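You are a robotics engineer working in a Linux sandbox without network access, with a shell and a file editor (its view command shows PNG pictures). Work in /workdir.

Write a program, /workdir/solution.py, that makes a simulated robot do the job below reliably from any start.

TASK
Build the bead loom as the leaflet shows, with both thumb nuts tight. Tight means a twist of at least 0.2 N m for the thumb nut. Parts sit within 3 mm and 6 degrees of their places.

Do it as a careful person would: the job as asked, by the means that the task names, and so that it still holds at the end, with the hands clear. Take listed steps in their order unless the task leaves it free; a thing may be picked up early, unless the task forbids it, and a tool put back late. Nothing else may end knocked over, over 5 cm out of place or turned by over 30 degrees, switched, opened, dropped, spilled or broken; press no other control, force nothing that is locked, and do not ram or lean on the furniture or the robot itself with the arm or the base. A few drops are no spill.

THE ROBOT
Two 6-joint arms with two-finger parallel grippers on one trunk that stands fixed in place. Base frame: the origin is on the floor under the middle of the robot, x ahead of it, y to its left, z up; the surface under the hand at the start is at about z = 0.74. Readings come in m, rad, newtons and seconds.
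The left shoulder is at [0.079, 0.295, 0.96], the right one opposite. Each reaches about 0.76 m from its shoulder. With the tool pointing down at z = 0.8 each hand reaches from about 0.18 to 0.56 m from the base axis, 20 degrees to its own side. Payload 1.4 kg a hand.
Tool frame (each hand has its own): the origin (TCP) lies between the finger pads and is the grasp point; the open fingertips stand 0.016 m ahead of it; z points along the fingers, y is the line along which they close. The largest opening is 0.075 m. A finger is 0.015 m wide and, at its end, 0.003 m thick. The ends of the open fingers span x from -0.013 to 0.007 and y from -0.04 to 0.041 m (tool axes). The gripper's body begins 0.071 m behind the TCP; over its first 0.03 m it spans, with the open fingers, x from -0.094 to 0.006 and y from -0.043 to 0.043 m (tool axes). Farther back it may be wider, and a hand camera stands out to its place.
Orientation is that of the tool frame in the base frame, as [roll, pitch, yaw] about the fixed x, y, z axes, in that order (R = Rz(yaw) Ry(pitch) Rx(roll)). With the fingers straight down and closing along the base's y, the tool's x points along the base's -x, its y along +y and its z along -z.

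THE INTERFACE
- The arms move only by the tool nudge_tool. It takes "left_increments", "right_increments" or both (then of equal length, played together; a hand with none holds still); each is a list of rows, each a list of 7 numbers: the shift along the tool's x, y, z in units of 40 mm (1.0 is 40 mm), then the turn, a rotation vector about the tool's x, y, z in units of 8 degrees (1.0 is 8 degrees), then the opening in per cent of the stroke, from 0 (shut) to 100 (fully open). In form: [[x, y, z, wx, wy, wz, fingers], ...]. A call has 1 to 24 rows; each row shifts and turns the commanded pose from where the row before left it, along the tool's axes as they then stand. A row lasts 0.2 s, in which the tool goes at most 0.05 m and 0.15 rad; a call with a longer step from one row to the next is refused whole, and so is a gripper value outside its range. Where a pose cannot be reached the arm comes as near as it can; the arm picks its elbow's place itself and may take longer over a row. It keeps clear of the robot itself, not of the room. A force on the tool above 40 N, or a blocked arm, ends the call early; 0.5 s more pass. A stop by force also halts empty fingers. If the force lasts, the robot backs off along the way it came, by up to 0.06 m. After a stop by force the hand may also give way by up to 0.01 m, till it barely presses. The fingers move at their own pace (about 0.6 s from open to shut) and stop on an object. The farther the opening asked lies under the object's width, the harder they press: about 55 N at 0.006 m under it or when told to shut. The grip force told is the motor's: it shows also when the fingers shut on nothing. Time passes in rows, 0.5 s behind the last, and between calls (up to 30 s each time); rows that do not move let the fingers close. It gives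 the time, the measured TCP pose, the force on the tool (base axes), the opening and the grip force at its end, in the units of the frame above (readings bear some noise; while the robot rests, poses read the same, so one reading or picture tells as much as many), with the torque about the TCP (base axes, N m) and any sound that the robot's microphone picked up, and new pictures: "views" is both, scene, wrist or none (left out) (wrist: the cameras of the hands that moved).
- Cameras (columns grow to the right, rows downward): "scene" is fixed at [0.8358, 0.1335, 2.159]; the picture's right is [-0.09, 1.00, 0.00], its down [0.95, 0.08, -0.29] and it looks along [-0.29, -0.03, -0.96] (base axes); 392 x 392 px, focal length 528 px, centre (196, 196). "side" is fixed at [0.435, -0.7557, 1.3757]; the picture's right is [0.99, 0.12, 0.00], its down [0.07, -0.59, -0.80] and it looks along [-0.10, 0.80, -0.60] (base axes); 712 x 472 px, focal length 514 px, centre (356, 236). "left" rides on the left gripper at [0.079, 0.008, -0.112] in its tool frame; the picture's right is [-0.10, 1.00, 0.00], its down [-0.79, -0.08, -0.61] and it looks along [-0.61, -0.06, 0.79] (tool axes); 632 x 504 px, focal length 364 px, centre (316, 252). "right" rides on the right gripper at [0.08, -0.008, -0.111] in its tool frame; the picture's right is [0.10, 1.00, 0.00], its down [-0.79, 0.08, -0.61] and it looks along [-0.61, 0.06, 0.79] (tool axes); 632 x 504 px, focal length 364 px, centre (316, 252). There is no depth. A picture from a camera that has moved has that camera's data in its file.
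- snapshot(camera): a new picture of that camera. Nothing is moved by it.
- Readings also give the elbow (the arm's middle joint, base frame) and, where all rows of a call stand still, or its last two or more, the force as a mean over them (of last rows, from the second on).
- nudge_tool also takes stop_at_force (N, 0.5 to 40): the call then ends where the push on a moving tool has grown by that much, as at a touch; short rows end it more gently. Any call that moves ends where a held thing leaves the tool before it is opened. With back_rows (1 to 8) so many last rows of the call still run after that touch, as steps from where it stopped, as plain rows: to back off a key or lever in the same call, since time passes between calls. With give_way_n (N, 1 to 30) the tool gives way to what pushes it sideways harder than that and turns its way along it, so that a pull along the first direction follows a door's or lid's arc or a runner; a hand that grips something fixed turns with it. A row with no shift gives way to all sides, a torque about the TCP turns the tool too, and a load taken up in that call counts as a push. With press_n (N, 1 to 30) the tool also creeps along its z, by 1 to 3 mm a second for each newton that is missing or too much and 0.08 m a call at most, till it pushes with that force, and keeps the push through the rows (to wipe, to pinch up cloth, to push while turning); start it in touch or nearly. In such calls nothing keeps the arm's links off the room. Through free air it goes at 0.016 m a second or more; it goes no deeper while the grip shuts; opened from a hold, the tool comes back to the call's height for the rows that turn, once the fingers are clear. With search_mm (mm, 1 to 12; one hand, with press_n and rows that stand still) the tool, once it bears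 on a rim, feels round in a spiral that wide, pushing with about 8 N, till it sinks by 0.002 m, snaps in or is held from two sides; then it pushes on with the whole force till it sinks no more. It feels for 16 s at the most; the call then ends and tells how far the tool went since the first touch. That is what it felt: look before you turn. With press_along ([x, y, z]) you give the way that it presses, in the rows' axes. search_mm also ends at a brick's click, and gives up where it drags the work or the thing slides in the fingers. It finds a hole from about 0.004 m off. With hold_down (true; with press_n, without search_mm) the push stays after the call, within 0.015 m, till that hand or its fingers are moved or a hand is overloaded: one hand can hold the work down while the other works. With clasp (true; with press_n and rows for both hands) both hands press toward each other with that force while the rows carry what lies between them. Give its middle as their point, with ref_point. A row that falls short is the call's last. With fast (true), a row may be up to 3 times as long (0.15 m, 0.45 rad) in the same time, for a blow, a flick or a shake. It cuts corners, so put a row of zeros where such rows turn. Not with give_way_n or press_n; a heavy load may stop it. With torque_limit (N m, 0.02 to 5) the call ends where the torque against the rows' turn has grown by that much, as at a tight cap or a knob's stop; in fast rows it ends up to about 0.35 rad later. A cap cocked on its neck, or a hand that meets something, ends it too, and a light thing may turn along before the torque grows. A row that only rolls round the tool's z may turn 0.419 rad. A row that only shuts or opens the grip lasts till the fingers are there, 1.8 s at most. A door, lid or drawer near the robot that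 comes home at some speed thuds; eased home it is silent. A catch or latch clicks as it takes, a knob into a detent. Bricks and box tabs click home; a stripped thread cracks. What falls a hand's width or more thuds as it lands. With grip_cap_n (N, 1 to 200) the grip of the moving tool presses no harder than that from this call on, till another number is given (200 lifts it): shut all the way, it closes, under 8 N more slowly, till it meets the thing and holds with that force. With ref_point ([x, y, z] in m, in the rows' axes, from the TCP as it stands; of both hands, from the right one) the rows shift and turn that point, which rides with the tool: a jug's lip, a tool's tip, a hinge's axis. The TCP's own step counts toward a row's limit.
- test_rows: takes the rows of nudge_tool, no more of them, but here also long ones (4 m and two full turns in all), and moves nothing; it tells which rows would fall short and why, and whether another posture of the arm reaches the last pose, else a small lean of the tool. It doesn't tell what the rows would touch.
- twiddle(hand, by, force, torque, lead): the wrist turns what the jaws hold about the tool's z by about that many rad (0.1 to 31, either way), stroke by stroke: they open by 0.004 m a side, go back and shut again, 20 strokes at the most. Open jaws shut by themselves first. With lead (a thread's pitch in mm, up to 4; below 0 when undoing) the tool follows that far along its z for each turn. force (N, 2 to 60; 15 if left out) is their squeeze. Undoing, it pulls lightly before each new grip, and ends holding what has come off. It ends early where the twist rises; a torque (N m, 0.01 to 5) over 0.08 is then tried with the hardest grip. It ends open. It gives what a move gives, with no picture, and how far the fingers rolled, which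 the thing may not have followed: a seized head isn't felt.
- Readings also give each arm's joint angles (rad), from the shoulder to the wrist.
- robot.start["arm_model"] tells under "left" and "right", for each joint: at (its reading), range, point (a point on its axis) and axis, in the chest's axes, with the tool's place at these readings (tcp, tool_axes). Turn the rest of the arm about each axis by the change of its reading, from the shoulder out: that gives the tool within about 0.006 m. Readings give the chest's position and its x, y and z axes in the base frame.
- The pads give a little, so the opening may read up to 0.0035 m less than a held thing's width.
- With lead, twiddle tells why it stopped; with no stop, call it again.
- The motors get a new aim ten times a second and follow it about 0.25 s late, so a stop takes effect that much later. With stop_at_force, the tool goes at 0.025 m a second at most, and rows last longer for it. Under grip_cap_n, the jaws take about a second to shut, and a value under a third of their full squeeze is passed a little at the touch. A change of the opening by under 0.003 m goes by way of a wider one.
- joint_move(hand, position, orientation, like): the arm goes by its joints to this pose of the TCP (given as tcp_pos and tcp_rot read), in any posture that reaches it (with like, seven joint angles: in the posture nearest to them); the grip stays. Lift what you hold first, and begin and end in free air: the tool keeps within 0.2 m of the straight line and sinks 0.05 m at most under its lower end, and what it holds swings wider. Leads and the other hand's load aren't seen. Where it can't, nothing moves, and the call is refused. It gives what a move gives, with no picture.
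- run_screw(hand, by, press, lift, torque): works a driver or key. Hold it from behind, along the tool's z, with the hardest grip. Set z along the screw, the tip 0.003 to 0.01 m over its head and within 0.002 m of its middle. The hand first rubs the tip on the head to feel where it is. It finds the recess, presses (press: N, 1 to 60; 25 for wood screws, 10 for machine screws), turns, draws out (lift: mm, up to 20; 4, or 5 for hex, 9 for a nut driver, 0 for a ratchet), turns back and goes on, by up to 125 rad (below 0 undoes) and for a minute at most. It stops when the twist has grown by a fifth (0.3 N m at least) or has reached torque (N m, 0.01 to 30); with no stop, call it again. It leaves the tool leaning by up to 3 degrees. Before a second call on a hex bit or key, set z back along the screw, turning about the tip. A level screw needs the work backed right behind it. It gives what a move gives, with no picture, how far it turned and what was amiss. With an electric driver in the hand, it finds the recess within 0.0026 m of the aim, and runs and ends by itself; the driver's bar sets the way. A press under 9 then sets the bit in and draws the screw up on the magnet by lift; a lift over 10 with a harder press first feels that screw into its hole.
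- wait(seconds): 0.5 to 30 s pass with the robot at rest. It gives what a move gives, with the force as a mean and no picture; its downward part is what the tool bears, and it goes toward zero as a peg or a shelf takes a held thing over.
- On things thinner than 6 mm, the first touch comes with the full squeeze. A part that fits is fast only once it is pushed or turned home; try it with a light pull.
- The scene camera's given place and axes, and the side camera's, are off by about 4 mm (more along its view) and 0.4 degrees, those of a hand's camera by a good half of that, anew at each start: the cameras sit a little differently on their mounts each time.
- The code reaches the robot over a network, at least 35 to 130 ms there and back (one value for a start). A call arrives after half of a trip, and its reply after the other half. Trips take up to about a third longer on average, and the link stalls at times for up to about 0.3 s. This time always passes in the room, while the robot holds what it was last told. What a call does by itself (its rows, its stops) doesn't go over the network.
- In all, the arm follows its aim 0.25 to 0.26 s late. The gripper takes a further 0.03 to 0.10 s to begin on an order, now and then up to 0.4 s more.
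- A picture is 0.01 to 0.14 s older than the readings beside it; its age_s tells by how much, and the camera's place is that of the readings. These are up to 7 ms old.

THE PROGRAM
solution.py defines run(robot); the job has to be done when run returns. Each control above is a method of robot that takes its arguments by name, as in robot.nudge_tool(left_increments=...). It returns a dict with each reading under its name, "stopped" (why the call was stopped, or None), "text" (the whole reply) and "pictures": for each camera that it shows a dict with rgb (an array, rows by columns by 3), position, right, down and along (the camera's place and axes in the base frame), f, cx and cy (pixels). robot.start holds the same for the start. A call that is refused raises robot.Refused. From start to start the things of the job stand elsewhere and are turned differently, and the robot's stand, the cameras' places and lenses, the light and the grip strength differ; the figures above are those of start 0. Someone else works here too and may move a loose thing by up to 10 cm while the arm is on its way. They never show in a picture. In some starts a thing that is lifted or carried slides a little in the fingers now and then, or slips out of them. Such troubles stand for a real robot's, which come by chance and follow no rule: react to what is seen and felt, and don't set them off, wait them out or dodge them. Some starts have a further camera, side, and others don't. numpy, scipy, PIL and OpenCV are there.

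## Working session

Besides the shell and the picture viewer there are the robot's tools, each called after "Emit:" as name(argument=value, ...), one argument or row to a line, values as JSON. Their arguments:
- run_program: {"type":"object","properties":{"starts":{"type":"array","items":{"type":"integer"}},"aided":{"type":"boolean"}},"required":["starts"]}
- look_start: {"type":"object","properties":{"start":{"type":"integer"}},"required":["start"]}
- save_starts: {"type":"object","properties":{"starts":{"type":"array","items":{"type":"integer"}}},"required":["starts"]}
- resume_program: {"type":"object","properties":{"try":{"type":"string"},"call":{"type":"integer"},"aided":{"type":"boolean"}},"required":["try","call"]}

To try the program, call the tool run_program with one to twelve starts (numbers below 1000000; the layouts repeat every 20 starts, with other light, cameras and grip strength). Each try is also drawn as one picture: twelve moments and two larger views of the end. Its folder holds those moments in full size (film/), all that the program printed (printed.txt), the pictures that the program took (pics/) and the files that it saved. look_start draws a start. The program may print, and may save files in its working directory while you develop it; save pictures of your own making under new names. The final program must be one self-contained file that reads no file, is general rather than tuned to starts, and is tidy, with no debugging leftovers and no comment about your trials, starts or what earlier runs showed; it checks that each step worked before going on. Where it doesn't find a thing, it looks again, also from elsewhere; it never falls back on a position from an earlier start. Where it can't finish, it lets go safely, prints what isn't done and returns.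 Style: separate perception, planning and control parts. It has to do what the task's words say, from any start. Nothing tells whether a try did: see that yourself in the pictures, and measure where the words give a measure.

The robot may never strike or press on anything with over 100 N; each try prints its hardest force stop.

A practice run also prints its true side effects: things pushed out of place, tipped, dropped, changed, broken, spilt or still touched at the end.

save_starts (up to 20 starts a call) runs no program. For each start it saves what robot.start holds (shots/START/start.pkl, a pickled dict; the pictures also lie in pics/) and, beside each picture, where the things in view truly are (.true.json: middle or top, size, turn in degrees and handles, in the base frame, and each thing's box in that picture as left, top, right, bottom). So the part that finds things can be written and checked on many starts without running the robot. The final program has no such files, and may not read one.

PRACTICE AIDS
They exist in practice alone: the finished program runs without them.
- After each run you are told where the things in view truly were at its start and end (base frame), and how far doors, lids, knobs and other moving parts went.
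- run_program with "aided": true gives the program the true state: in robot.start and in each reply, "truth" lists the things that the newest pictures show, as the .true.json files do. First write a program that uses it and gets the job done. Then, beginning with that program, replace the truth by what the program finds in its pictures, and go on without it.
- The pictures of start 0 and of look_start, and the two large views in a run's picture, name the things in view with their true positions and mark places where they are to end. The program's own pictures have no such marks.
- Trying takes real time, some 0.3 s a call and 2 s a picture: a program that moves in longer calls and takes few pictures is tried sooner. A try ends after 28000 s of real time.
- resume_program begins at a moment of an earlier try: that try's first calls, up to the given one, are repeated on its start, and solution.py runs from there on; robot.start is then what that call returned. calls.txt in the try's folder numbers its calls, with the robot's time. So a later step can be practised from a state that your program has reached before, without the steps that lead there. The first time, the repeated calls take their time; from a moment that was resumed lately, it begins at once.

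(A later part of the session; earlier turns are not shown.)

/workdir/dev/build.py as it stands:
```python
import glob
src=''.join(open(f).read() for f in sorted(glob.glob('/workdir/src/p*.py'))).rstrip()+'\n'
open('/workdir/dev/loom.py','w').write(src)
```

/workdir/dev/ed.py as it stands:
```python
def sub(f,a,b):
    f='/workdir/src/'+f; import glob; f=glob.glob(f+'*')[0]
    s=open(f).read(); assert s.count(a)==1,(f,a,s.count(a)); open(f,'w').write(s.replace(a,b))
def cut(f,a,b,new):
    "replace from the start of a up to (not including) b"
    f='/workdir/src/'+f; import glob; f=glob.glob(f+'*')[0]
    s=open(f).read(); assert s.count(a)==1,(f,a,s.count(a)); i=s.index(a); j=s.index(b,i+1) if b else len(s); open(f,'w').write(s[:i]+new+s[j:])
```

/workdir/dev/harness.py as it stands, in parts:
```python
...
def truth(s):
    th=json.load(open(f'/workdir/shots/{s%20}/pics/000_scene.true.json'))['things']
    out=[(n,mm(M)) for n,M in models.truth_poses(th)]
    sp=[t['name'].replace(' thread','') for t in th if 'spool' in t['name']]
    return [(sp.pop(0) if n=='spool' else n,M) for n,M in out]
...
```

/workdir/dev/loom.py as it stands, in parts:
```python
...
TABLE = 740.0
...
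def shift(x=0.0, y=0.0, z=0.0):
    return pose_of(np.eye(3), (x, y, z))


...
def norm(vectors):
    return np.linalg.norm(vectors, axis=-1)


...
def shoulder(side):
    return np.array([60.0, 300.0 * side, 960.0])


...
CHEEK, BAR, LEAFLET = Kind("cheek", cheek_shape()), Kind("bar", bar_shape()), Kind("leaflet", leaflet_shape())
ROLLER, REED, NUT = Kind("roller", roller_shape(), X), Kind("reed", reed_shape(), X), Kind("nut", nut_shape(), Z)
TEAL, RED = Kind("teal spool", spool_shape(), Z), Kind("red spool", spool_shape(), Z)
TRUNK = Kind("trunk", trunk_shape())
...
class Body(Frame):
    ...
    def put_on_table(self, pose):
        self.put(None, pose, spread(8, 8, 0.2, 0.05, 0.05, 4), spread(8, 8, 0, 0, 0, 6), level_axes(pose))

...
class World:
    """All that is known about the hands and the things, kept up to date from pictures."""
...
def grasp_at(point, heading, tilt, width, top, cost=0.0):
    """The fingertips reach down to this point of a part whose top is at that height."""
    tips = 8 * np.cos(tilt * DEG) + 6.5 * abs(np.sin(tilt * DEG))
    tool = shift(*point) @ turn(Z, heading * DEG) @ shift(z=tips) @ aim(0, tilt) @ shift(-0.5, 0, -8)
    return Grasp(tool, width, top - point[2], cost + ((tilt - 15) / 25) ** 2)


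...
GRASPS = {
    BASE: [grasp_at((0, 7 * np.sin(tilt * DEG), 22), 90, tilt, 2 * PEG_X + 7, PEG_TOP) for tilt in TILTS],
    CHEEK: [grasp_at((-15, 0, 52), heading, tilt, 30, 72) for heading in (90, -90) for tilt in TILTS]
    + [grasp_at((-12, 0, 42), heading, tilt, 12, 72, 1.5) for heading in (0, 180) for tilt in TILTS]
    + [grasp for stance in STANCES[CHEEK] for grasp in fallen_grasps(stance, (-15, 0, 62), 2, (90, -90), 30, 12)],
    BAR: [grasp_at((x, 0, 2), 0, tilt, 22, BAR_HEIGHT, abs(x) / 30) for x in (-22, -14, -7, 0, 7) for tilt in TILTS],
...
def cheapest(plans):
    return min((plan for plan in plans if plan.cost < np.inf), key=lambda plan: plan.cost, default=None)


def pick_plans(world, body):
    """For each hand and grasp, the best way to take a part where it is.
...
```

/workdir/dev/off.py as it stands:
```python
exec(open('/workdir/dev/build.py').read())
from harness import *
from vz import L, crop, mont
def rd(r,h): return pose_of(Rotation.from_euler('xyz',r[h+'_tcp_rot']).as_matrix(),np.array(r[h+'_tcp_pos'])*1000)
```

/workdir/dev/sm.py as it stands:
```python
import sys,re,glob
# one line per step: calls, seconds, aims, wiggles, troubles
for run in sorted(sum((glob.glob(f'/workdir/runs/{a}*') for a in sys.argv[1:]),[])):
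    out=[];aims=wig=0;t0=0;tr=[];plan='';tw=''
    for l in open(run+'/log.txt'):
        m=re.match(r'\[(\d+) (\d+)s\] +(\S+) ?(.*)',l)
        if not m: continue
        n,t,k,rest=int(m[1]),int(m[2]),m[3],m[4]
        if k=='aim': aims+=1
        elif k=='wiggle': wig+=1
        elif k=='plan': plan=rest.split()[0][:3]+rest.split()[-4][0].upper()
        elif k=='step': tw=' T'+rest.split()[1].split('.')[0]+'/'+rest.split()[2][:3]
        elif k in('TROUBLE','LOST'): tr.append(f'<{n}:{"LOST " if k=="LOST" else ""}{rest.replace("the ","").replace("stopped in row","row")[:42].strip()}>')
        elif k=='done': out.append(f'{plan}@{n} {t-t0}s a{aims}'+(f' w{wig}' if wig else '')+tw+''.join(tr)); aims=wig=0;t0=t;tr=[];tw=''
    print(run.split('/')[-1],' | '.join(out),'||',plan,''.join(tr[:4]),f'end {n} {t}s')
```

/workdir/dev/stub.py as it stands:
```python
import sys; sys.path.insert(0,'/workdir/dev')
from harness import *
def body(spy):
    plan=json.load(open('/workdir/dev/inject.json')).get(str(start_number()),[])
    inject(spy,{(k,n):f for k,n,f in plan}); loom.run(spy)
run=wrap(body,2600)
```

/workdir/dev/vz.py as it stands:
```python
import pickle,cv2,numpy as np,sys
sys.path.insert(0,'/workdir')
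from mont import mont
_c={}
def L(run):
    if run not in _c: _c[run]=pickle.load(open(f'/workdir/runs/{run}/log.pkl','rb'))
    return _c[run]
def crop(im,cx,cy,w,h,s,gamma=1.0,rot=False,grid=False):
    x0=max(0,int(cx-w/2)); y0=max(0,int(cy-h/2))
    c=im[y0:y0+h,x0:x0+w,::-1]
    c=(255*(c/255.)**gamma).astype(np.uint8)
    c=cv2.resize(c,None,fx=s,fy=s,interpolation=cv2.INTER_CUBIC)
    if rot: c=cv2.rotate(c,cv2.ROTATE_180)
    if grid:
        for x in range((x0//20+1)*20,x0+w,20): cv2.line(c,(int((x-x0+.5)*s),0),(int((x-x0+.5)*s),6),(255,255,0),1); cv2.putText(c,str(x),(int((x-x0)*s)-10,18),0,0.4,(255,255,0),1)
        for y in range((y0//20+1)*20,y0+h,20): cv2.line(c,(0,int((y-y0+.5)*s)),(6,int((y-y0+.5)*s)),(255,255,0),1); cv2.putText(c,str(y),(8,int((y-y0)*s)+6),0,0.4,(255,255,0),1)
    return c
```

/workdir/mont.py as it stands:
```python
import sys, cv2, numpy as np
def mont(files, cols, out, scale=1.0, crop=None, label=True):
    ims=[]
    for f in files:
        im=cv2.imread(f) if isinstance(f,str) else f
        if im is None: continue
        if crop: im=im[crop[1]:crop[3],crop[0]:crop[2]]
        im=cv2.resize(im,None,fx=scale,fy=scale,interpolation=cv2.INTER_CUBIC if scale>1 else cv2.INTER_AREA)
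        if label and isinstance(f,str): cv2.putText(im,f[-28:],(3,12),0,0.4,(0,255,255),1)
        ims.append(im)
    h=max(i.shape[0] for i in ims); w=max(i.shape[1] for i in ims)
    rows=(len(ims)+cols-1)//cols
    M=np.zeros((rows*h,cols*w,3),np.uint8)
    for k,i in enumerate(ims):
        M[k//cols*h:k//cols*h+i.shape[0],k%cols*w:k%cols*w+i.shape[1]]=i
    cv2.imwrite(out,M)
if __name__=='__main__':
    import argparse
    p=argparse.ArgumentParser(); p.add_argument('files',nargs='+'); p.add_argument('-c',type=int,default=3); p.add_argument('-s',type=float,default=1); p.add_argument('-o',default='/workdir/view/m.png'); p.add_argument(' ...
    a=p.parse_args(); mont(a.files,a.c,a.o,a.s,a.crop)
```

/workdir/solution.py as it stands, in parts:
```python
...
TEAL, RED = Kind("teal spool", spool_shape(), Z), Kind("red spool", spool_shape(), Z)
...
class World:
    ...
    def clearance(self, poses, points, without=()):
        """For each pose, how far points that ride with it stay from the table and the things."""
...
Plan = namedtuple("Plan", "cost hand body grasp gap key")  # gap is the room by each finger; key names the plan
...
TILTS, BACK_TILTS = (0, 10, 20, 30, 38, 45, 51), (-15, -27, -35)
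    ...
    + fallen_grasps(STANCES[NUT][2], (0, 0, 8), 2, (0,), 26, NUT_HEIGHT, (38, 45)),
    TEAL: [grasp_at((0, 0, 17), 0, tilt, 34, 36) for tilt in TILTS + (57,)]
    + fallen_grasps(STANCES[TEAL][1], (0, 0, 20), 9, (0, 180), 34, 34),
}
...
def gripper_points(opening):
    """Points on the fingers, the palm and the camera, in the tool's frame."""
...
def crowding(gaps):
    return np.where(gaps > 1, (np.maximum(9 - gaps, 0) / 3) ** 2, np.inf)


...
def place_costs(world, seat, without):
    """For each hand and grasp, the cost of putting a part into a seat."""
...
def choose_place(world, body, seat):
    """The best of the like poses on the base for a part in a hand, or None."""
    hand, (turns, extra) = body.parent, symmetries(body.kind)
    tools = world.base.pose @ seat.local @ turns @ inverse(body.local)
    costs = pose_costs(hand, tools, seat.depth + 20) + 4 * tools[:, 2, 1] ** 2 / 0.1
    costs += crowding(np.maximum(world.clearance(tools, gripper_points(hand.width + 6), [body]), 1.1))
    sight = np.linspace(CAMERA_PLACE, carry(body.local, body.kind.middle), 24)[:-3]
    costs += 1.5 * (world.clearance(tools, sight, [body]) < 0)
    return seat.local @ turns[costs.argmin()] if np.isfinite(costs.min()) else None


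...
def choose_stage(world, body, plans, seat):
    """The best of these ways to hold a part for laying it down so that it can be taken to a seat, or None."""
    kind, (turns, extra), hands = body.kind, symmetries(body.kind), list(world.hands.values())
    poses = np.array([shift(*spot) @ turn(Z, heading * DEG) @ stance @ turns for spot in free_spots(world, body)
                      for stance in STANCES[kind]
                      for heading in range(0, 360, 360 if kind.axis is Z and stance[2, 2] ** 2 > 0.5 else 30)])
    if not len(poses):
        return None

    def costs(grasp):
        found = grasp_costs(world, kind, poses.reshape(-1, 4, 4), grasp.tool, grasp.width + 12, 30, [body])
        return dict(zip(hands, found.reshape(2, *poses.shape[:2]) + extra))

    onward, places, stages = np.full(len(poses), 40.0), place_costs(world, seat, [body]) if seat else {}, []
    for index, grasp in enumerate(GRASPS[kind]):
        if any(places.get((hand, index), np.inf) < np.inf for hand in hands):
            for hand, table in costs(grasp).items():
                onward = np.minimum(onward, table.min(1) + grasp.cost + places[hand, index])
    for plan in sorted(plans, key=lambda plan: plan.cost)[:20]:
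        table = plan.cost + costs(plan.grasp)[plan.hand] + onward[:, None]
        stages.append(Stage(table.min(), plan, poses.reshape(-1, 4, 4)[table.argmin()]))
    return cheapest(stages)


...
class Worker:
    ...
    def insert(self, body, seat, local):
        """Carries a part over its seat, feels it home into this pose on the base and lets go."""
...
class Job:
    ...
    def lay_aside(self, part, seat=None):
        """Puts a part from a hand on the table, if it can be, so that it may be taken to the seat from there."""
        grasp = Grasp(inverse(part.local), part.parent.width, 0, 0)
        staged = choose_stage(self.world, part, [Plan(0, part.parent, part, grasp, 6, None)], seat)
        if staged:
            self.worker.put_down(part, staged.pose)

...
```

View /workdir/runs/024_start1003/film.png

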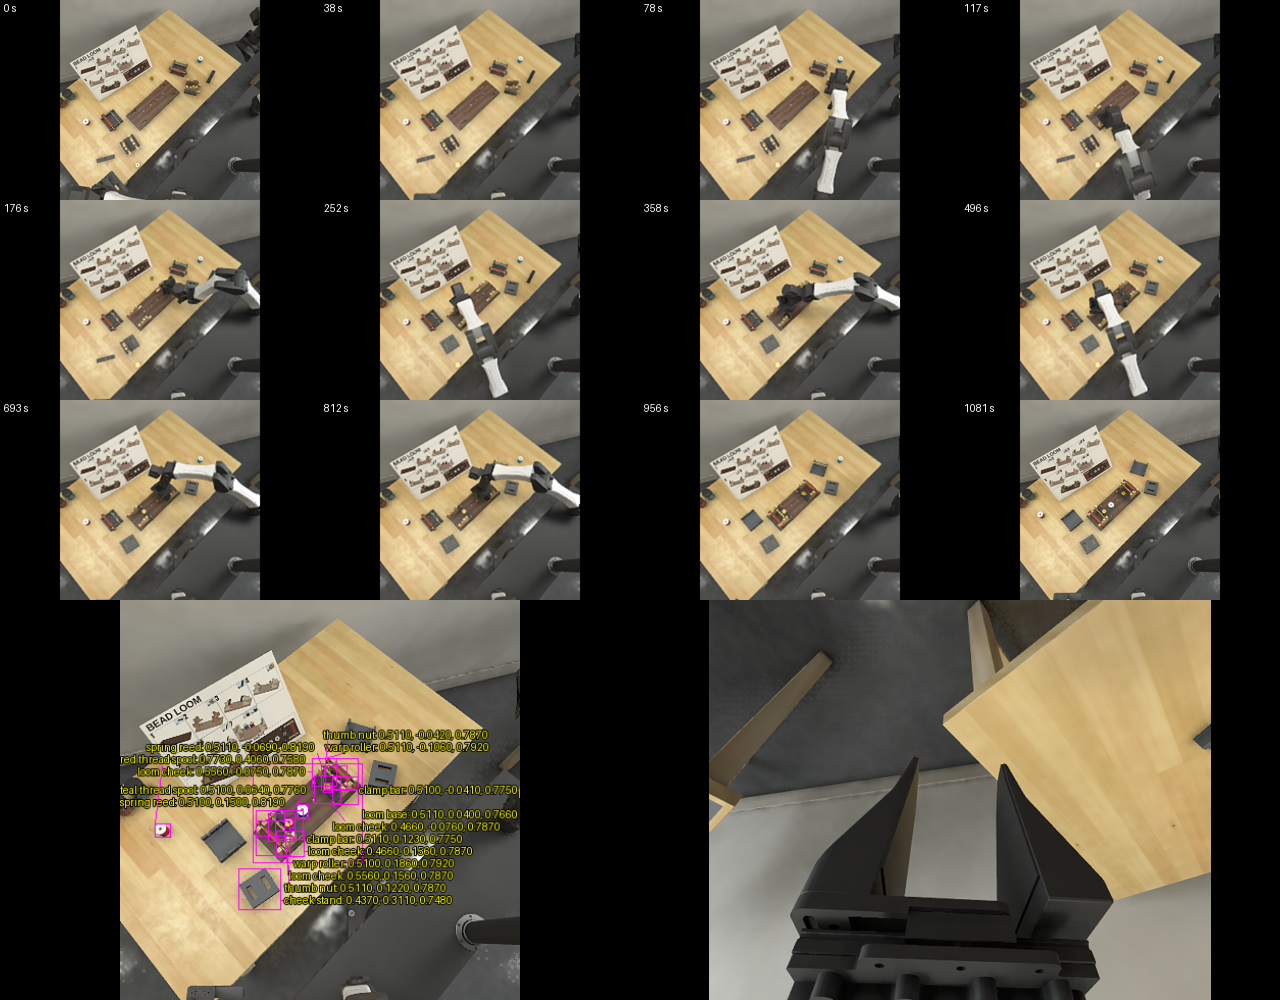

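```bash
cd /workdir; ls runs/024_start1003 runs/024_start1003/pics | head -20; tail -32 runs/024_start1003/calls.txt | cut -c1-200; ls runs/024_start1003/pics | tail -30
```

```text
runs/024_start1003:
calls.txt
film
film.png
pics
printed.txt
solution.py

runs/024_start1003/pics:
000_left.json
000_left.png
000_right.json
000_right.png
000_scene.json
000_scene.png
000_side.json
000_side.png
003_scene.json
003_scene.png
004_left.json
411 999.5 s nudge_tool
412 1001.5 s nudge_tool
413 1003.6 s nudge_tool
414 1005.5 s nudge_tool
415 1006.5 s nudge_tool
416 1007.7 s nudge_tool
417 1009.5 s nudge_tool
418 1010.4 s joint_move
419 1015.9 s nudge_tool
420 1016.9 s nudge_tool
421 1018.8 s nudge_tool
422 1020.9 s nudge_tool
423 1022.2 s nudge_tool
424 1027.7 s nudge_tool
425 1029.4 s nudge_tool
426 1030.7 s nudge_tool
427 1031.9 s nudge_tool
428 1033.0 s nudge_tool
429 1034.6 s nudge_tool
430 1035.8 s joint_move
431 1041.2 s nudge_tool
432 1043.2 s nudge_tool
433 1048.6 s nudge_tool
434 1049.7 s nudge_tool
435 1050.7 s nudge_tool
436 1052.8 s nudge_tool
437 1053.6 s joint_move
438 1055.6 s nudge_tool
439 1058.7 s nudge_tool
440 1059.7 s nudge_tool
441 1061.6 s nudge_tool
442 1081.0 s nudge_tool
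464_right.json
464_right.png
465_right.json
465_right.png
466_right.json
466_right.png
467_right.json
467_right.png
471_right.json
471_right.png
474_right.json
474_right.png
475_right.json
475_right.png
476_right.json
476_right.png
477_right.json
477_right.png
478_right.json
478_right.png
479_right.json
479_right.png
480_right.json
480_right.png
483_right.json
483_right.png
487_left.json
487_left.png
492_left.json
492_left.png
```

```bash
cd /workdir/runs/024_start1003; ls pics | grep png | tail -14 | tr '\n' ' '; python - <<'E'
import cv2,glob,numpy as np
fs=sorted(glob.glob('pics/*_left.png'))[-4:]
print(fs)
ims=[cv2.imread(f) for f in fs]
cv2.imwrite('/workdir/view/m.png',np.vstack([np.hstack(ims[:2]),np.hstack(ims[2:])]))
E
```

```text
465_right.png 466_right.png 467_right.png 471_right.png 474_right.png 475_right.png 476_right.png 477_right.png 478_right.png 479_right.png 480_right.png 483_right.png 487_left.png 492_left.png ['pics/436_left.png', 'pics/439_left.png', 'pics/487_left.png', 'pics/492_left.png']
```

View /workdir/view/m.png

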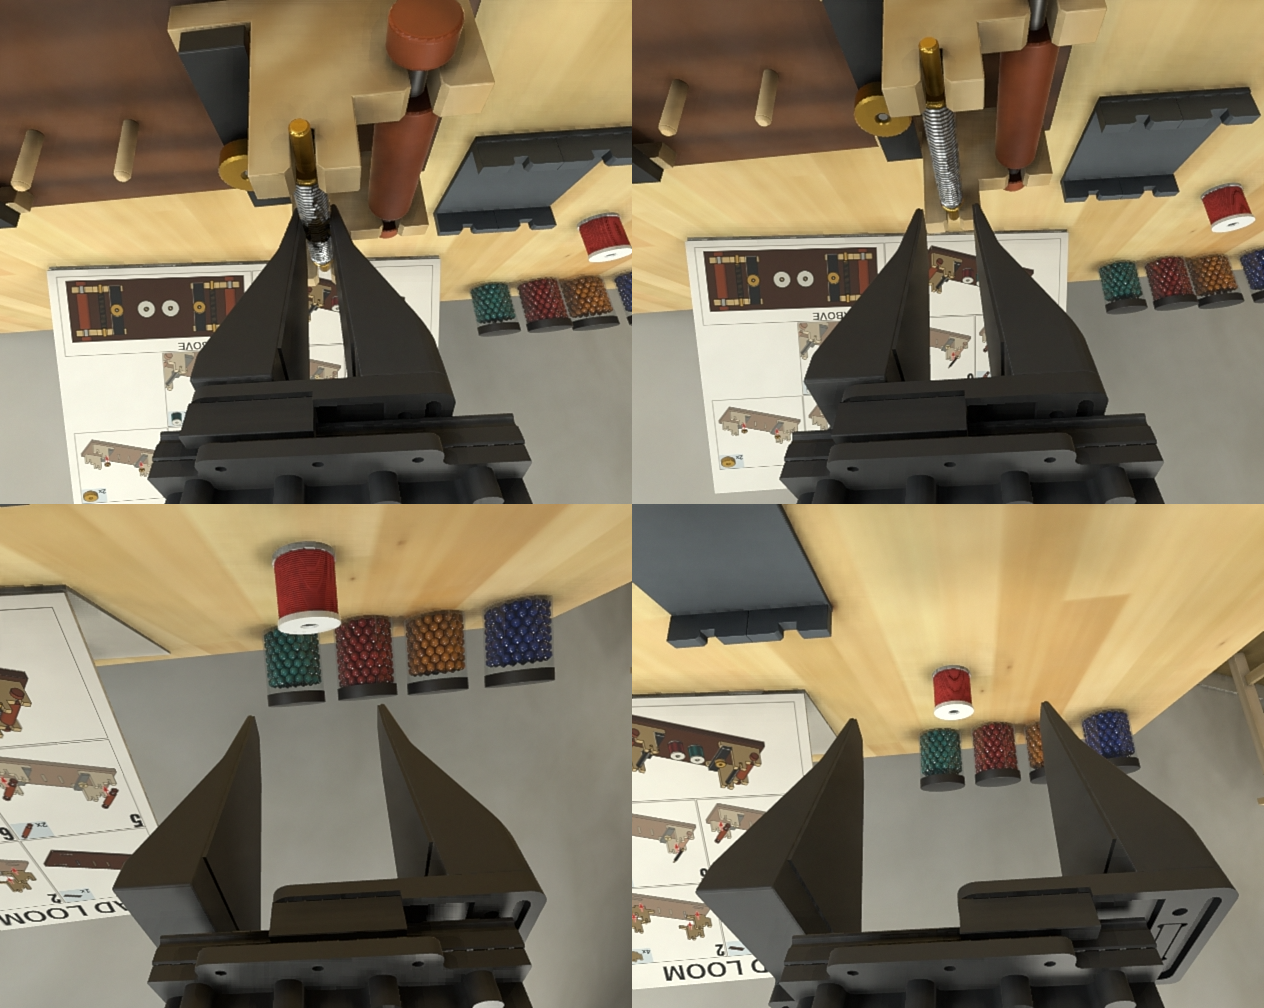

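```bash
cd /workdir/dev; cat > t40.py <<'E'
from off import *
for s in range(20):
    out=[]
    for n,M in truth(s):
        if n in('bar','nut','teal spool','red spool','rest','stand','base'):
            d=min(norm((M[:3,3]-shoulder(k))[:2]) for k in(1,-1))
            if d>570: out.append('%s %.0f'%(n,d))
    print(s,out)
# reach limits of the present grasps
w=World(); w.mark_borders=None
for kind in (NUT,BAR,RED):
    b=[x for x in w.bodies if x.kind is kind][0]
    res=[]
    for d in range(600,760,10):
        b.put_on_table(shift(60+d,300,TABLE)); p=cheapest(pick_plans(w,b).values()); res.append((d,round(p.cost,1) if p else None))
    print(kind.name,res); b.found=False
E
python t40.py; grep -l "has moved\|not where it was" ../runs/*/printed.txt
```

```text
0 []
1 ['teal spool 598', 'nut 575']
2 ['red spool 594', 'rest 596']
3 ['red spool 663', 'nut 634']
4 ['nut 603']
5 ['bar 607', 'teal spool 579']
6 []
7 ['red spool 601']
8 []
9 []
10 ['nut 583']
11 ['nut 678', 'rest 591', 'rest 618']
12 []
13 ['bar 647', 'nut 572', 'rest 652']
14 []
15 []
16 ['red spool 616']
17 ['nut 597', 'rest 605']
18 ['teal spool 584']
19 ['rest 586']
nut [(600, np.float64(0.8)), (610, np.float64(0.9)), (620, np.float64(1.2)), (630, np.float64(1.4)), (640, np.float64(1.6)), (650, np.float64(2.0)), (660, np.float64(2.2)), (670, np.float64(2.5)), (680, np.float64(3.3)), (690, np.float64(4.7)), (700, None), (710, None), (720, None), (730, None), (740, None), (750, None)]
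bar [(600, np.float64(0.8)), (610, np.float64(0.9)), (620, np.float64(1.2)), (630, np.float64(1.4)), (640, np.float64(1.6)), (650, np.float64(1.9)), (660, np.float64(2.2)), (670, np.float64(2.5)), (680, np.float64(2.8)), (690, np.float64(3.2)), (700, np.float64(3.8)), (710, np.float64(5.1)), (720, None), (730, None), (740, None), (750, None)]
red spool [(600, np.float64(0.8)), (610, np.float64(1.0)), (620, np.float64(1.3)), (630, np.float64(1.4)), (640, np.float64(1.6)), (650, np.float64(2.0)), (660, np.float64(2.2)), (670, np.float64(2.6)), (680, np.float64(3.0)), (690, np.float64(3.4)), (700, np.float64(4.1)), (710, np.float64(5.7)), (720, None), (730, None), (740, None), (750, None)]
../runs/018_start20/printed.txt
../runs/019_start21/printed.txt
../runs/019_start26/printed.txt
../runs/019_start29/printed.txt
../runs/020_start31/printed.txt
../runs/022_start23/printed.txt
../runs/022_start28/printed.txt
../runs/022_start42/printed.txt
../runs/022_start53/printed.txt
../runs/023_start23/printed.txt
../runs/023_start25/printed.txt
../runs/024_start1003/printed.txt
```

```bash
cd /workdir/dev; cat > t41.py <<'E'
from off import *
w=World()
for kind,pts,tilts,wd,top in ((RED,[(0,0,17),(-6,0,17),(-10,0,17),(-6,0,21),(-10,0,21),(-8,0,24)],(51,54,57,60),34,36),(NUT,[(0,0,2.5),(-5,0,2.5),(-5,0,5),(-8,0,5)],(48,51,54),26,13.4)):
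    b=[x for x in w.bodies if x.kind is kind][0]
    for pt in pts:
        row=[]
        for t in tilts:
            GRASPS[kind]=[grasp_at(pt,0,t,wd,top)]; best=None
            for d in range(680,760,3):
                b.put_on_table(shift(60+d,300,TABLE)); p=cheapest(pick_plans(w,b).values())
                if p: best=(d,round(float(p.cost),1))
            row.append(best)
        print(kind.name,pt,row)
    b.found=False
E
python t41.py
```

```text
red spool (0, 0, 17) [(695, 6.2), (704, 6.2), (716, 7.6), None]
red spool (-6, 0, 17) [(701, 6.2), (710, 6.2), (722, 7.6), None]
red spool (-10, 0, 17) [(704, 5.9), (716, 6.9), (725, 7.2), None]
red spool (-6, 0, 21) [(701, 6.2), (710, 6.2), (722, 7.6), None]
red spool (-10, 0, 21) [(704, 5.9), (716, 6.9), (725, 7.1), None]
red spool (-8, 0, 24) [(704, 6.6), (713, 6.5), (722, 6.8), None]
nut (0, 0, 2.5) [(686, 6.2), (695, 6.0), None]
nut (-5, 0, 2.5) [(692, 6.6), (701, 6.4), None]
nut (-5, 0, 5) [(692, 6.6), (701, 6.4), None]
nut (-8, 0, 5) [(695, 6.6), (704, 6.4), None]
```

```bash
cd /workdir/dev; cat > /tmp/e.py <<'E'
import sys; sys.path.insert(0,'/workdir/dev')
from ed import *
sub('p6','''    TEAL: [grasp_at((0, 0, 17), 0, tilt, 34, 36) for tilt in TILTS + (57,)]
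''','''    TEAL: [grasp_at((0, 0, 17), 0, tilt, 34, 36) for tilt in TILTS]
    + [grasp_at((x, 0, 20), 0, 57, 34, 36, -x / 2) for x in (0, -5, -9)]
''')
sub('p6','''    onward, places, stages = np.full(len(poses), 40.0), place_costs(world, seat, [body]) if seat else {}, []
''','''    places, stages = place_costs(world, seat, [body]) if seat else {}, []
    onward = np.full(len(poses), np.inf if seat else 0)
''')
sub('p6','''    costs += crowding(np.maximum(world.clearance(tools, gripper_points(hand.width + 6), [body]), 1.1))
''','''    gaps = world.clearance(tools, gripper_points(hand.width + 6), [body])
    costs += crowding(np.where(gaps > -3, np.maximum(gaps, 1.1), gaps))
''')
sub('p8','''        staged = choose_stage(self.world, part, [Plan(0, part.parent, part, grasp, 6, None)], seat)
''','''        plans = [Plan(0, part.parent, part, grasp, 6, None)]
        staged = seat and choose_stage(self.world, part, plans, seat) or choose_stage(self.world, part, plans, None)
''')
E
python /tmp/e.py; python build.py; cp stub.py ../solution.py; echo '{}' > inject.json
```

```text
(no output)
```

Emit:
run_program(
  starts=[104,105,107,108,109],
  aided=true,
)

```text
start 104: the program ran to its end; ended at 1016 s after 411 calls; force stops 0; side effects: none; picture: runs/025_start104/film.png
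truly, at the start (base frame, m): loom base middle [0.471, 0.048, 0.766], turned -85.0 degrees; loom cheek middle [0.326, 0.337, 0.785], turned -3.0 degrees; loom cheek middle [0.324, 0.289, 0.785], turned -3.0 degrees; warp roller middle [0.541, 0.323, 0.76], turned -86.0 degrees; spring reed middle [0.544, 0.275, 0.76], turned -86.0 degrees; clamp bar middle [0.528, 0.401, 0.745], turned 75.0 degrees; teal thread spool middle [0.416, -0.388, 0.758], turned -78.0 degrees; loom cheek middle [0.388, -0.171, 0.785], turned -3.0 degrees; loom cheek middle [0.385, -0.219, 0.785], turned -3.0 degrees; warp roller middle [0.595, -0.204, 0.76], turned -92.0 degrees; spring reed middle [0.593, -0.253, 0.76], turned -92.0 degrees; clamp bar middle [0.46, -0.295, 0.745], turned 99.0 degrees; red thread spool middle [0.306, 0.152, 0.758], turned 0.0 degrees; thumb nut middle [0.583, 0.0, 0.747], turned 54.0 degrees; thumb nut middle [0.346, -0.298, 0.747], turned -3.0 degrees; cheek stand middle [0.334, 0.313, 0.748], turned -3.0 degrees
truly, at the end (base frame, m): loom base middle [0.467, 0.048, 0.766], turned -86.0 degrees; loom cheek middle [0.413, 0.16, 0.787], turned 94.0 degrees; loom cheek middle [0.502, 0.167, 0.787], turned 94.0 degrees; warp roller middle [0.454, 0.194, 0.792], turned -86.0 degrees; spring reed middle [0.458, 0.158, 0.819], turned -85.0 degrees; clamp bar middle [0.461, 0.13, 0.775], turned 95.0 degrees; teal thread spool middle [0.465, 0.072, 0.776], turned -27.0 degrees; loom cheek middle [0.431, -0.071, 0.787], turned -85.0 degrees; loom cheek middle [0.52, -0.064, 0.787], turned -86.0 degrees; warp roller middle [0.477, -0.097, 0.792], turned -85.0 degrees; spring reed middle [0.474, -0.062, 0.819], turned -85.0 degrees; clamp bar middle [0.473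, -0.033, 0.775], turned 95.0 degrees; red thread spool middle [0.468, 0.024, 0.776], turned 5.0 degrees; thumb nut middle [0.46, 0.13, 0.787], turned 6.0 degrees; thumb nut middle [0.473, -0.034, 0.787], turned -35.0 degrees; cheek stand middle [0.335, 0.313, 0.748], turned -3.0 degrees
The loom is built and both nuts are tight.

start 105: the program ran to its end; ended at 1171 s after 508 calls; force stops 0; side effects: none; picture: runs/025_start105/film.png
truly, at the start (base frame, m): loom base middle [0.525, 0.019, 0.766], turned 95.0 degrees; loom cheek middle [0.393, 0.358, 0.785], turned -23.0 degrees; loom cheek middle [0.374, 0.314, 0.785], turned -23.0 degrees; warp roller middle [0.626, 0.311, 0.76], turned -107.0 degrees; spring reed middle [0.612, 0.265, 0.76], turned -107.0 degrees; clamp bar middle [0.654, 0.426, 0.745], turned 82.0 degrees; teal thread spool middle [0.632, -0.392, 0.758], turned 124.0 degrees; loom cheek middle [0.321, -0.148, 0.785], turned 6.0 degrees; loom cheek middle [0.326, -0.196, 0.785], turned 6.0 degrees; warp roller middle [0.454, -0.249, 0.76], turned -57.0 degrees; spring reed middle [0.48, -0.29, 0.76], turned -57.0 degrees; clamp bar middle [0.304, -0.422, 0.745], turned 167.0 degrees; red thread spool middle [0.296, 0.444, 0.758], turned -53.0 degrees; thumb nut middle [0.313, 0.207, 0.747], turned -142.0 degrees; thumb nut middle [0.405, -0.087, 0.747], turned 80.0 degrees; cheek stand middle [0.332, -0.171, 0.748], turned 6.0 degrees
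truly, at the end (base frame, m): loom base middle [0.523, 0.019, 0.766], turned 94.0 degrees; loom cheek middle [0.486, -0.1, 0.787], turned -85.0 degrees; loom cheek middle [0.576, -0.093, 0.787], turned -86.0 degrees; warp roller middle [0.511, 0.165, 0.792], turned -86.0 degrees; spring reed middle [0.513, 0.129, 0.819], turned -86.0 degrees; clamp bar middle [0.516, 0.101, 0.775], turned 95.0 degrees; teal thread spool middle [0.521, 0.044, 0.776], turned 175.0 degrees; loom cheek middle [0.559, 0.138, 0.787], turned 94.0 degrees; loom cheek middle [0.469, 0.131, 0.787], turned 94.0 degrees; warp roller middle [0.532, -0.126, 0.792], turned -86.0 degrees; spring reed middle [0.53, -0.091, 0.819], turned -86.0 degrees; clamp bar middle [0.529, -0.063, 0.775], turned -85.0 degrees; red thread spool middle [0.525, -0.005, 0.776], turned -153.0 degrees; thumb nut middle [0.529, -0.062, 0.787], turned 144.0 degrees; thumb nut middle [0.516, 0.101, 0.787], turned 65.0 degrees; cheek stand middle [0.392, 0.333, 0.748], turned -23.0 degrees
Setback: the cheek sits askew.
Setback: the fingers closed to 0 mm on a bar.
Setback: the fingers closed to 0 mm on a bar.
The loom is built and both nuts are tight.

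start 107: the program ran to its end; ended at 1041 s after 426 calls; force stops 0; side effects: none; picture: runs/025_start107/film.png
truly, at the start (base frame, m): loom base middle [0.499, -0.001, 0.766], turned -90.0 degrees; loom cheek middle [0.389, 0.276, 0.785], turned -22.0 degrees; loom cheek middle [0.371, 0.231, 0.785], turned -22.0 degrees; warp roller middle [0.55, 0.306, 0.76], turned -75.0 degrees; spring reed middle [0.563, 0.26, 0.76], turned -75.0 degrees; clamp bar middle [0.338, 0.395, 0.745], turned -135.0 degrees; teal thread spool middle [0.347, -0.479, 0.758], turned -157.0 degrees; loom cheek middle [0.404, -0.245, 0.785], turned -16.0 degrees; loom cheek middle [0.391, -0.291, 0.785], turned -16.0 degrees; warp roller middle [0.557, -0.284, 0.76], turned -77.0 degrees; spring reed middle [0.568, -0.332, 0.76], turned -77.0 degrees; clamp bar middle [0.336, -0.384, 0.745], turned -93.0 degrees; red thread spool middle [0.655, 0.386, 0.758], turned 113.0 degrees; thumb nut middle [0.294, 0.132, 0.747], turned 55.0 degrees; thumb nut middle [0.371, 0.044, 0.747], turned 125.0 degrees; cheek stand middle [0.406, -0.27, 0.748], turned -16.0 degrees
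truly, at the end (base frame, m): loom base middle [0.496, -0.001, 0.766], turned -90.0 degrees; loom cheek middle [0.451, 0.116, 0.787], turned 90.0 degrees; loom cheek middle [0.541, 0.116, 0.787], turned 90.0 degrees; warp roller middle [0.496, 0.146, 0.792], turned -90.0 degrees; spring reed middle [0.495, 0.109, 0.819], turned -90.0 degrees; clamp bar middle [0.497, 0.082, 0.775], turned -90.0 degrees; teal thread spool middle [0.496, 0.023, 0.776], turned -97.0 degrees; loom cheek middle [0.541, -0.117, 0.787], turned -90.0 degrees; loom cheek middle [0.451, -0.117, 0.787], turned -90.0 degrees; warp roller middle [0.495, -0.147, 0.792], turned -90.0 degrees; spring reed middle [0.496, -0.111, 0.819], turned -90.0 degrees; clamp bar middle [0.496, -0.083, 0.775], turned -90.0 degrees; red thread spool middle [0.496, -0.025, 0.776], turned 98.0 degrees; thumb nut middle [0.496, -0.083, 0.787], turned -43.0 degrees; thumb nut middle [0.496, 0.081, 0.787], turned 104.0 degrees; cheek stand middle [0.406, -0.27, 0.748], turned -16.0 degrees
Setback: the fingers lost the nut.
The loom is built and both nuts are tight.

start 108: the program ran to its end; ended at 1194 s after 490 calls; force stops 0; side effects: none; picture: runs/025_start108/film.png
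truly, at the start (base frame, m): loom base middle [0.522, 0.033, 0.766], turned -89.0 degrees; loom cheek middle [0.422, 0.355, 0.785], turned -10.0 degrees; loom cheek middle [0.414, 0.308, 0.785], turned -10.0 degrees; warp roller middle [0.602, 0.322, 0.76], turned -122.0 degrees; spring reed middle [0.577, 0.281, 0.76], turned -122.0 degrees; clamp bar middle [0.342, 0.223, 0.745], turned -168.0 degrees; teal thread spool middle [0.542, -0.39, 0.758], turned 79.0 degrees; loom cheek middle [0.401, -0.215, 0.785], turned 25.0 degrees; loom cheek middle [0.421, -0.258, 0.785], turned 25.0 degrees; warp roller middle [0.605, -0.227, 0.76], turned -103.0 degrees; spring reed middle [0.594, -0.274, 0.76], turned -103.0 degrees; clamp bar middle [0.389, -0.342, 0.745], turned 95.0 degrees; red thread spool middle [0.539, 0.416, 0.758], turned 125.0 degrees; thumb nut middle [0.415, 0.207, 0.747], turned 99.0 degrees; thumb nut middle [0.395, 0.124, 0.747], turned -121.0 degrees; cheek stand middle [0.427, 0.33, 0.748], turned -10.0 degrees
truly, at the end (base frame, m): loom base middle [0.52, 0.033, 0.766], turned -90.0 degrees; loom cheek middle [0.475, -0.083, 0.787], turned -90.0 degrees; loom cheek middle [0.565, -0.083, 0.787], turned -90.0 degrees; warp roller middle [0.518, 0.179, 0.792], turned -90.0 degrees; spring reed middle [0.518, 0.143, 0.819], turned -90.0 degrees; clamp bar middle [0.519, 0.115, 0.775], turned -89.0 degrees; teal thread spool middle [0.52, 0.057, 0.776], turned 124.0 degrees; loom cheek middle [0.564, 0.149, 0.787], turned 90.0 degrees; loom cheek middle [0.474, 0.149, 0.787], turned 90.0 degrees; warp roller middle [0.52, -0.113, 0.792], turned -90.0 degrees; spring reed middle [0.52, -0.077, 0.819], turned -90.0 degrees; clamp bar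 middle [0.52, -0.049, 0.775], turned 91.0 degrees; red thread spool middle [0.52, 0.009, 0.776], turned 50.0 degrees; thumb nut middle [0.519, 0.115, 0.787], turned 19.0 degrees; thumb nut middle [0.52, -0.049, 0.787], turned 175.0 degrees; cheek stand middle [0.427, 0.33, 0.748], turned -10.0 degrees
Setback: the base is not where it was.
Setback: the base is not where it was.
The loom is built and both nuts are tight.

start 109: the program ran to its end; ended at 1037 s after 420 calls; force stops 0; side effects: none; picture: runs/025_start109/film.png
truly, at the start (base frame, m): loom base middle [0.458, -0.063, 0.766], turned -94.0 degrees; loom cheek middle [0.409, 0.272, 0.785], turned -11.0 degrees; loom cheek middle [0.399, 0.225, 0.785], turned -11.0 degrees; warp roller middle [0.54, 0.256, 0.76], turned -96.0 degrees; spring reed middle [0.536, 0.208, 0.76], turned -96.0 degrees; clamp bar middle [0.315, 0.049, 0.745], turned 179.0 degrees; teal thread spool middle [0.459, -0.561, 0.758], turned -148.0 degrees; loom cheek middle [0.387, -0.336, 0.785], turned -6.0 degrees; loom cheek middle [0.382, -0.383, 0.785], turned -6.0 degrees; warp roller middle [0.574, -0.295, 0.76], turned -78.0 degrees; spring reed middle [0.584, -0.343, 0.76], turned -78.0 degrees; clamp bar middle [0.521, -0.437, 0.745], turned 137.0 degrees; red thread spool middle [0.354, 0.351, 0.758], turned -178.0 degrees; thumb nut middle [0.311, 0.24, 0.747], turned -19.0 degrees; thumb nut middle [0.382, -0.45, 0.747], turned -82.0 degrees; cheek stand middle [0.393, -0.36, 0.748], turned -6.0 degrees
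truly, at the end (base frame, m): loom base middle [0.459, -0.063, 0.766], turned -94.0 degrees; loom cheek middle [0.422, 0.056, 0.787], turned 86.0 degrees; loom cheek middle [0.512, 0.05, 0.787], turned 86.0 degrees; warp roller middle [0.468, 0.083, 0.792], turned -94.0 degrees; spring reed middle [0.465, 0.047, 0.819], turned -94.0 degrees; clamp bar middle [0.465, 0.019, 0.775], turned -94.0 degrees; teal thread spool middle [0.461, -0.039, 0.776], turned -93.0 degrees; loom cheek middle [0.496, -0.182, 0.787], turned -94.0 degrees; loom cheek middle [0.406, -0.175, 0.787], turned -94.0 degrees; warp roller middle [0.448, -0.209, 0.792], turned -94.0 degrees; spring reed middle [0.45, -0.173, 0.819], turned -94.0 degrees; clamp bar middle [0.454, -0.145, 0.775], turned 86.0 degrees; red thread spool middle [0.457, -0.086, 0.776], turned 120.0 degrees; thumb nut middle [0.465, 0.019, 0.787], turned -44.0 degrees; thumb nut middle [0.453, -0.145, 0.787], turned -64.0 degrees; cheek stand middle [0.393, -0.36, 0.748], turned -6.0 degrees
The loom is built and both nuts are tight.
```

```bash
cd /workdir; python dev/sm.py 025; cat dev/lg.py; cat dev/m.py
```

```text
025_start104 cheL@41 122s a4 w2 | cheL@60 44s a3 w1 | cheR@81 50s a4 w1 | cheR@97 31s a2 | barL@116 40s a4 | barR@133 35s a3 | nutL@216 230s a5 T60/0.0 | nutR@296 223s a6 T58/-0. | rolL@314 37s a2 | rolR@331 36s a3 | reeL@349 37s a3 | reeR@367 37s a4 | teaR@386 38s a4 | redL@410 51s a4 || redL  end 411 1016s
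025_start105 cheL@38 104s a4 w1 | cheL@56 39s a4 w1 | cheR@98 83s a9 w1<79:cheek sits askew> | cheL@117 43s a3 w1 | barL@165 85s a15<126:fingers closed to 0 mm on a bar><140:fingers closed to 0 mm on a bar> | barR@186 46s a2 w1 | nutL@271 225s a6 T57/-0. | nutR@386 292s a7 T60/0.0 | rolL@405 39s a3 | rolR@423 37s a3 | reeL@440 35s a2 | reeR@460 42s a6 | teaR@482 40s a5 | redL@507 56s a3 || redL  end 508 1171s
025_start107 cheL@38 112s a3 w1 | cheL@55 35s a2 | cheR@73 42s a2 w1 | cheR@91 34s a3 | barL@111 43s a4 | barR@130 39s a3 | nutL@211 218s a4 T55/-0. | nutR@308 268s a6 w2 T58/0.0<281:fingers lost nut> | rolL@329 43s a5 | rolR@347 36s a3 | reeL@364 34s a3 | reeR@382 38s a4 | teaR@400 36s a3 | redL@425 58s a4 || redL  end 426 1041s
025_start108 cheL@38 103s a3 | cheL@57 43s a5 w1 | cheR@78 46s a5 | cheL@98 41s a4 | barL@118 45s a4 w1 | barR@155 95s a2<131:LOST base [522.9  37.2 740.7]><131:base is not where it was><141:LOST base [522.   31.9 740.1]><141:base is not where it was> | barR@173 37s a4 w1 | nutL@258 233s a6 w1 T60/0.0 | nutR@371 297s a6 T54/0.0 | rolL@390 41s a3 | rolR@409 39s a4 | reeL@426 37s a3 | reeR@444 38s a4 | teaR@463 36s a4 | redL@488 56s a2 || redL  end 490 1194s
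025_start109 cheL@48 151s a7 w4 | cheL@65 35s a2 | cheR@85 47s a3 w1 | cheR@103 36s a3 | barL@124 43s a4 | barR@143 39s a2 | nutL@223 218s a3 T58/0.0 | nutR@301 213s a3 T57/-0. | rolL@319 36s a2 | rolR@339 41s a5 | reeL@356 33s a2 | reeR@376 40s a5 | teaR@394 36s a3 | redL@419 64s a3 w2 || redL  end 420 1036s
import sys,re
run,lo,hi=sys.argv[1],int(sys.argv[2]),int(sys.argv[3]); pat=sys.argv[4] if len(sys.argv)>4 else '.'; w=int(sys.argv[5]) if len(sys.argv)>5 else 150
for l in open(f'/workdir/runs/{run}/log.txt'):
    m=re.match(r'\[(\d+) ',l)
    if m and lo<=int(m.group(1))<=hi and re.search(pat,l):
        l=re.sub(r'^\[(\d+) \d+s\]',r'\1',l); l=re.sub(r' +',' ',l.strip()); l=l.replace('[ ','[').replace(' ]',']').replace("nudge_tool ",'').replace('| bad: |','|')
        l=re.sub(r"\('base', \[[^]]*\], ([-\d.]+)\)",r'B\1',l); l=re.sub(r"\(' nut', \[[^]]*, 0\.(\d+)\], ([-\d.]+)\)",r'N\1:\2',l); l=re.sub(r'(\d)\.(?=[ \]])',r'\1',l)
        print(l[:w])
import sys,cv2,glob; sys.path.insert(0,'/workdir')
from mont import mont
# usage: m.py cols scale x0,y0,x1,y1 run:call ...
cols=int(sys.argv[1]); s=float(sys.argv[2]); box=[int(v) for v in sys.argv[3].split(',')] if ',' in sys.argv[3] else None
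ims=[]
for a in sys.argv[4:]:
    run,calls=a.split(':')
    for c in calls.split(','):
        f=glob.glob(f'/workdir/runs/{run}/ov/{int(c):03d}.jpg') if c.isdigit() else sorted(glob.glob(f'/workdir/runs/{run}/{c}*'))[-1:]
        im=cv2.imread(f[0])
        if box: im=im[box[1]:box[3],box[0]:box[2]]
        im=cv2.resize(im,None,fx=s,fy=s,interpolation=cv2.INTER_AREA if s<1 else cv2.INTER_CUBIC); cv2.putText(im,run+':'+c,(4,14),0,0.5,(255,0,255),1); ims.append(im)
mont(ims,cols,'/workdir/view/m.png')
```

```bash
cd /workdir; python dev/lg.py 025_start105 66 84 . 140; echo; python dev/lg.py 025_start105 117 152 . 140
```

```text
66 see r cheek 0.82/173 | hand [0 0.5 -0.1]
66 in hand [0 -0.8 -0.5 -0.3 -0 -0.4] 28.90
69 see r base 0.81/69 cheek 0.86/171 | hand [-0.3 0.8 0.4]
70 see r base 0.81/74 cheek 0.82/168 | hand [-0.9 -0.9 -0.1]
70 aim [-1.5 -2.1 -2.4] 0.38
71 see r base 0.85/72 cheek 0.81/169 | hand [-0.2 0.3 -0.2]
71 aim [-1.4 -1.1 -2.2] 0.42
72 see r base 0.82/72 cheek 0.82/168 | hand [0 0 0]
72 aim [-1.7 -0.8 -2.4] 0.37
73 see r base 0.85/64 cheek 0.86/169 | hand [-0.3 -0.2 -0.1]
73 aim [-1 -0.4 -0.7] 0.32
74 see r base 0.84/84 cheek 0.81/158 | hand [-0.3 -0.1 -0.1]
74 at [0.2 0.8 10.1 0.1 0 0]
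74 wiggle
75 see r base 0.63/67 cheek 0.83/153 | hand [1.2 -0.9 -0.2]
75 at [1.8 -3.8 3.4 -0.7 -0.3 -0]
76 see r base 0.66/69 cheek 0.83/128 | hand [0.1 0.1 0.5]
76 at [1.7 -2.5 -1.3 -0.6 -0.3 -0.2]
79 see r base 0.58/30 cheek 0.84/151 | hand [1.6 0.5 -0.4]
79 seated [1.2 -3.7 -3.4 1.5 -0 -0.1]
79 TROUBLE the cheek sits askew
82 plan cheek right 0.95 8 30
84 see r cheek 0.83/233 | hand [-2.2 0.7 1.1]

117 see l base 0.89/161 cheek 0.88/241 | hand [-0.9 0.2 0.4]
117 seated [-0.2 -0.2 -0.1 0.3 -0.1 0.2]
117 done 3
117 plan bar left 4.81 8 22
120 see l bar 0.98/98 | hand [0.2 -1.3 -0.7]
121 see l bar 0.96/127 | hand [-0.8 -0.8 -0.4]
121 aim [-2.1 -1.9 -5.7] 0.52
122 see l bar 0.95/127 | hand [-0.1 -0.1 -0.3]
122 aim [1.2 -0.6 3] 0.49
123 see l bar 0.96/127 | hand [0 0.2 -0.1]
124 see l bar 0.95/127 | hand [0.8 -0.4 0.6]
124 at grasp [-1.4 -1.2 -3.1] [3.2 -0.9 7.8]
126 TROUBLE the fingers closed to 0 mm on a bar
129 plan bar left 5.60 8 22
131 see l bar 0.98/96 | hand [1.2 -1.6 -0.3]
132 see l bar 0.96/127 | hand [-1.2 0.7 -0.7]
132 aim [-2.4 -0.7 -5.2] 1.00
133 see l bar 0.97/127 | hand [-0 -0.5 0.3]
133 aim [-5.7 -1.5 -11.1] 1.32
134 see l bar 0.95/127 | hand [-1.2 0.5 -1]
134 aim [0 -0.7 -8.1] 0.41
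135 see l bar 0.96/127 | hand [0.5 -0.2 0.5]
135 aim [-3.1 -1.7 -4.4] 0.68
136 see l bar 0.95/127 | hand [-0.4 -0.5 -0.2]
136 aim [1.4 0.9 5.1] 0.65
137 see l bar 0.95/127 | hand [0.5 0.8 -0.3]
138 see l bar 0.95/127 | hand [-0.8 -1.1 -0.6]
138 at grasp [-1.7 -1.1 -3.1] [7.3 1.5 11.5]
140 TROUBLE the fingers closed to 0 mm on a bar
143 plan bar left 6.32 8 22
145 see l bar 0.98/92 | hand [-0 -0.2 -0.1]
146 see l bar 0.95/127 | hand [0 -0.7 -0.2]
146 aim [-3.8 -1.6 -4.3] 1.08
147 see l bar 0.95/127 | hand [-0 0.6 -0.3]
147 aim [2.1 -0.5 4.3] 0.58
148 see l bar 0.96/127 | hand [0.1 -0.7 -0.2]
148 aim [-2.3 -0.3 -6] 0.72
149 see l bar 0.95/127 | hand [-0 0.1 0]
149 aim [-0.8 -0.1 -4.6] 0.29
150 see l bar 0.95/127 | hand [-0.6 -0.2 -0.3]
150 aim [1.1 0.3 -5.1] 0.28
151 see l bar 0.95/127 | hand [-0.3 0.6 -0.4]
151 at grasp [-1 0.6 -1.8] [-1 0.6 -1.8]
```

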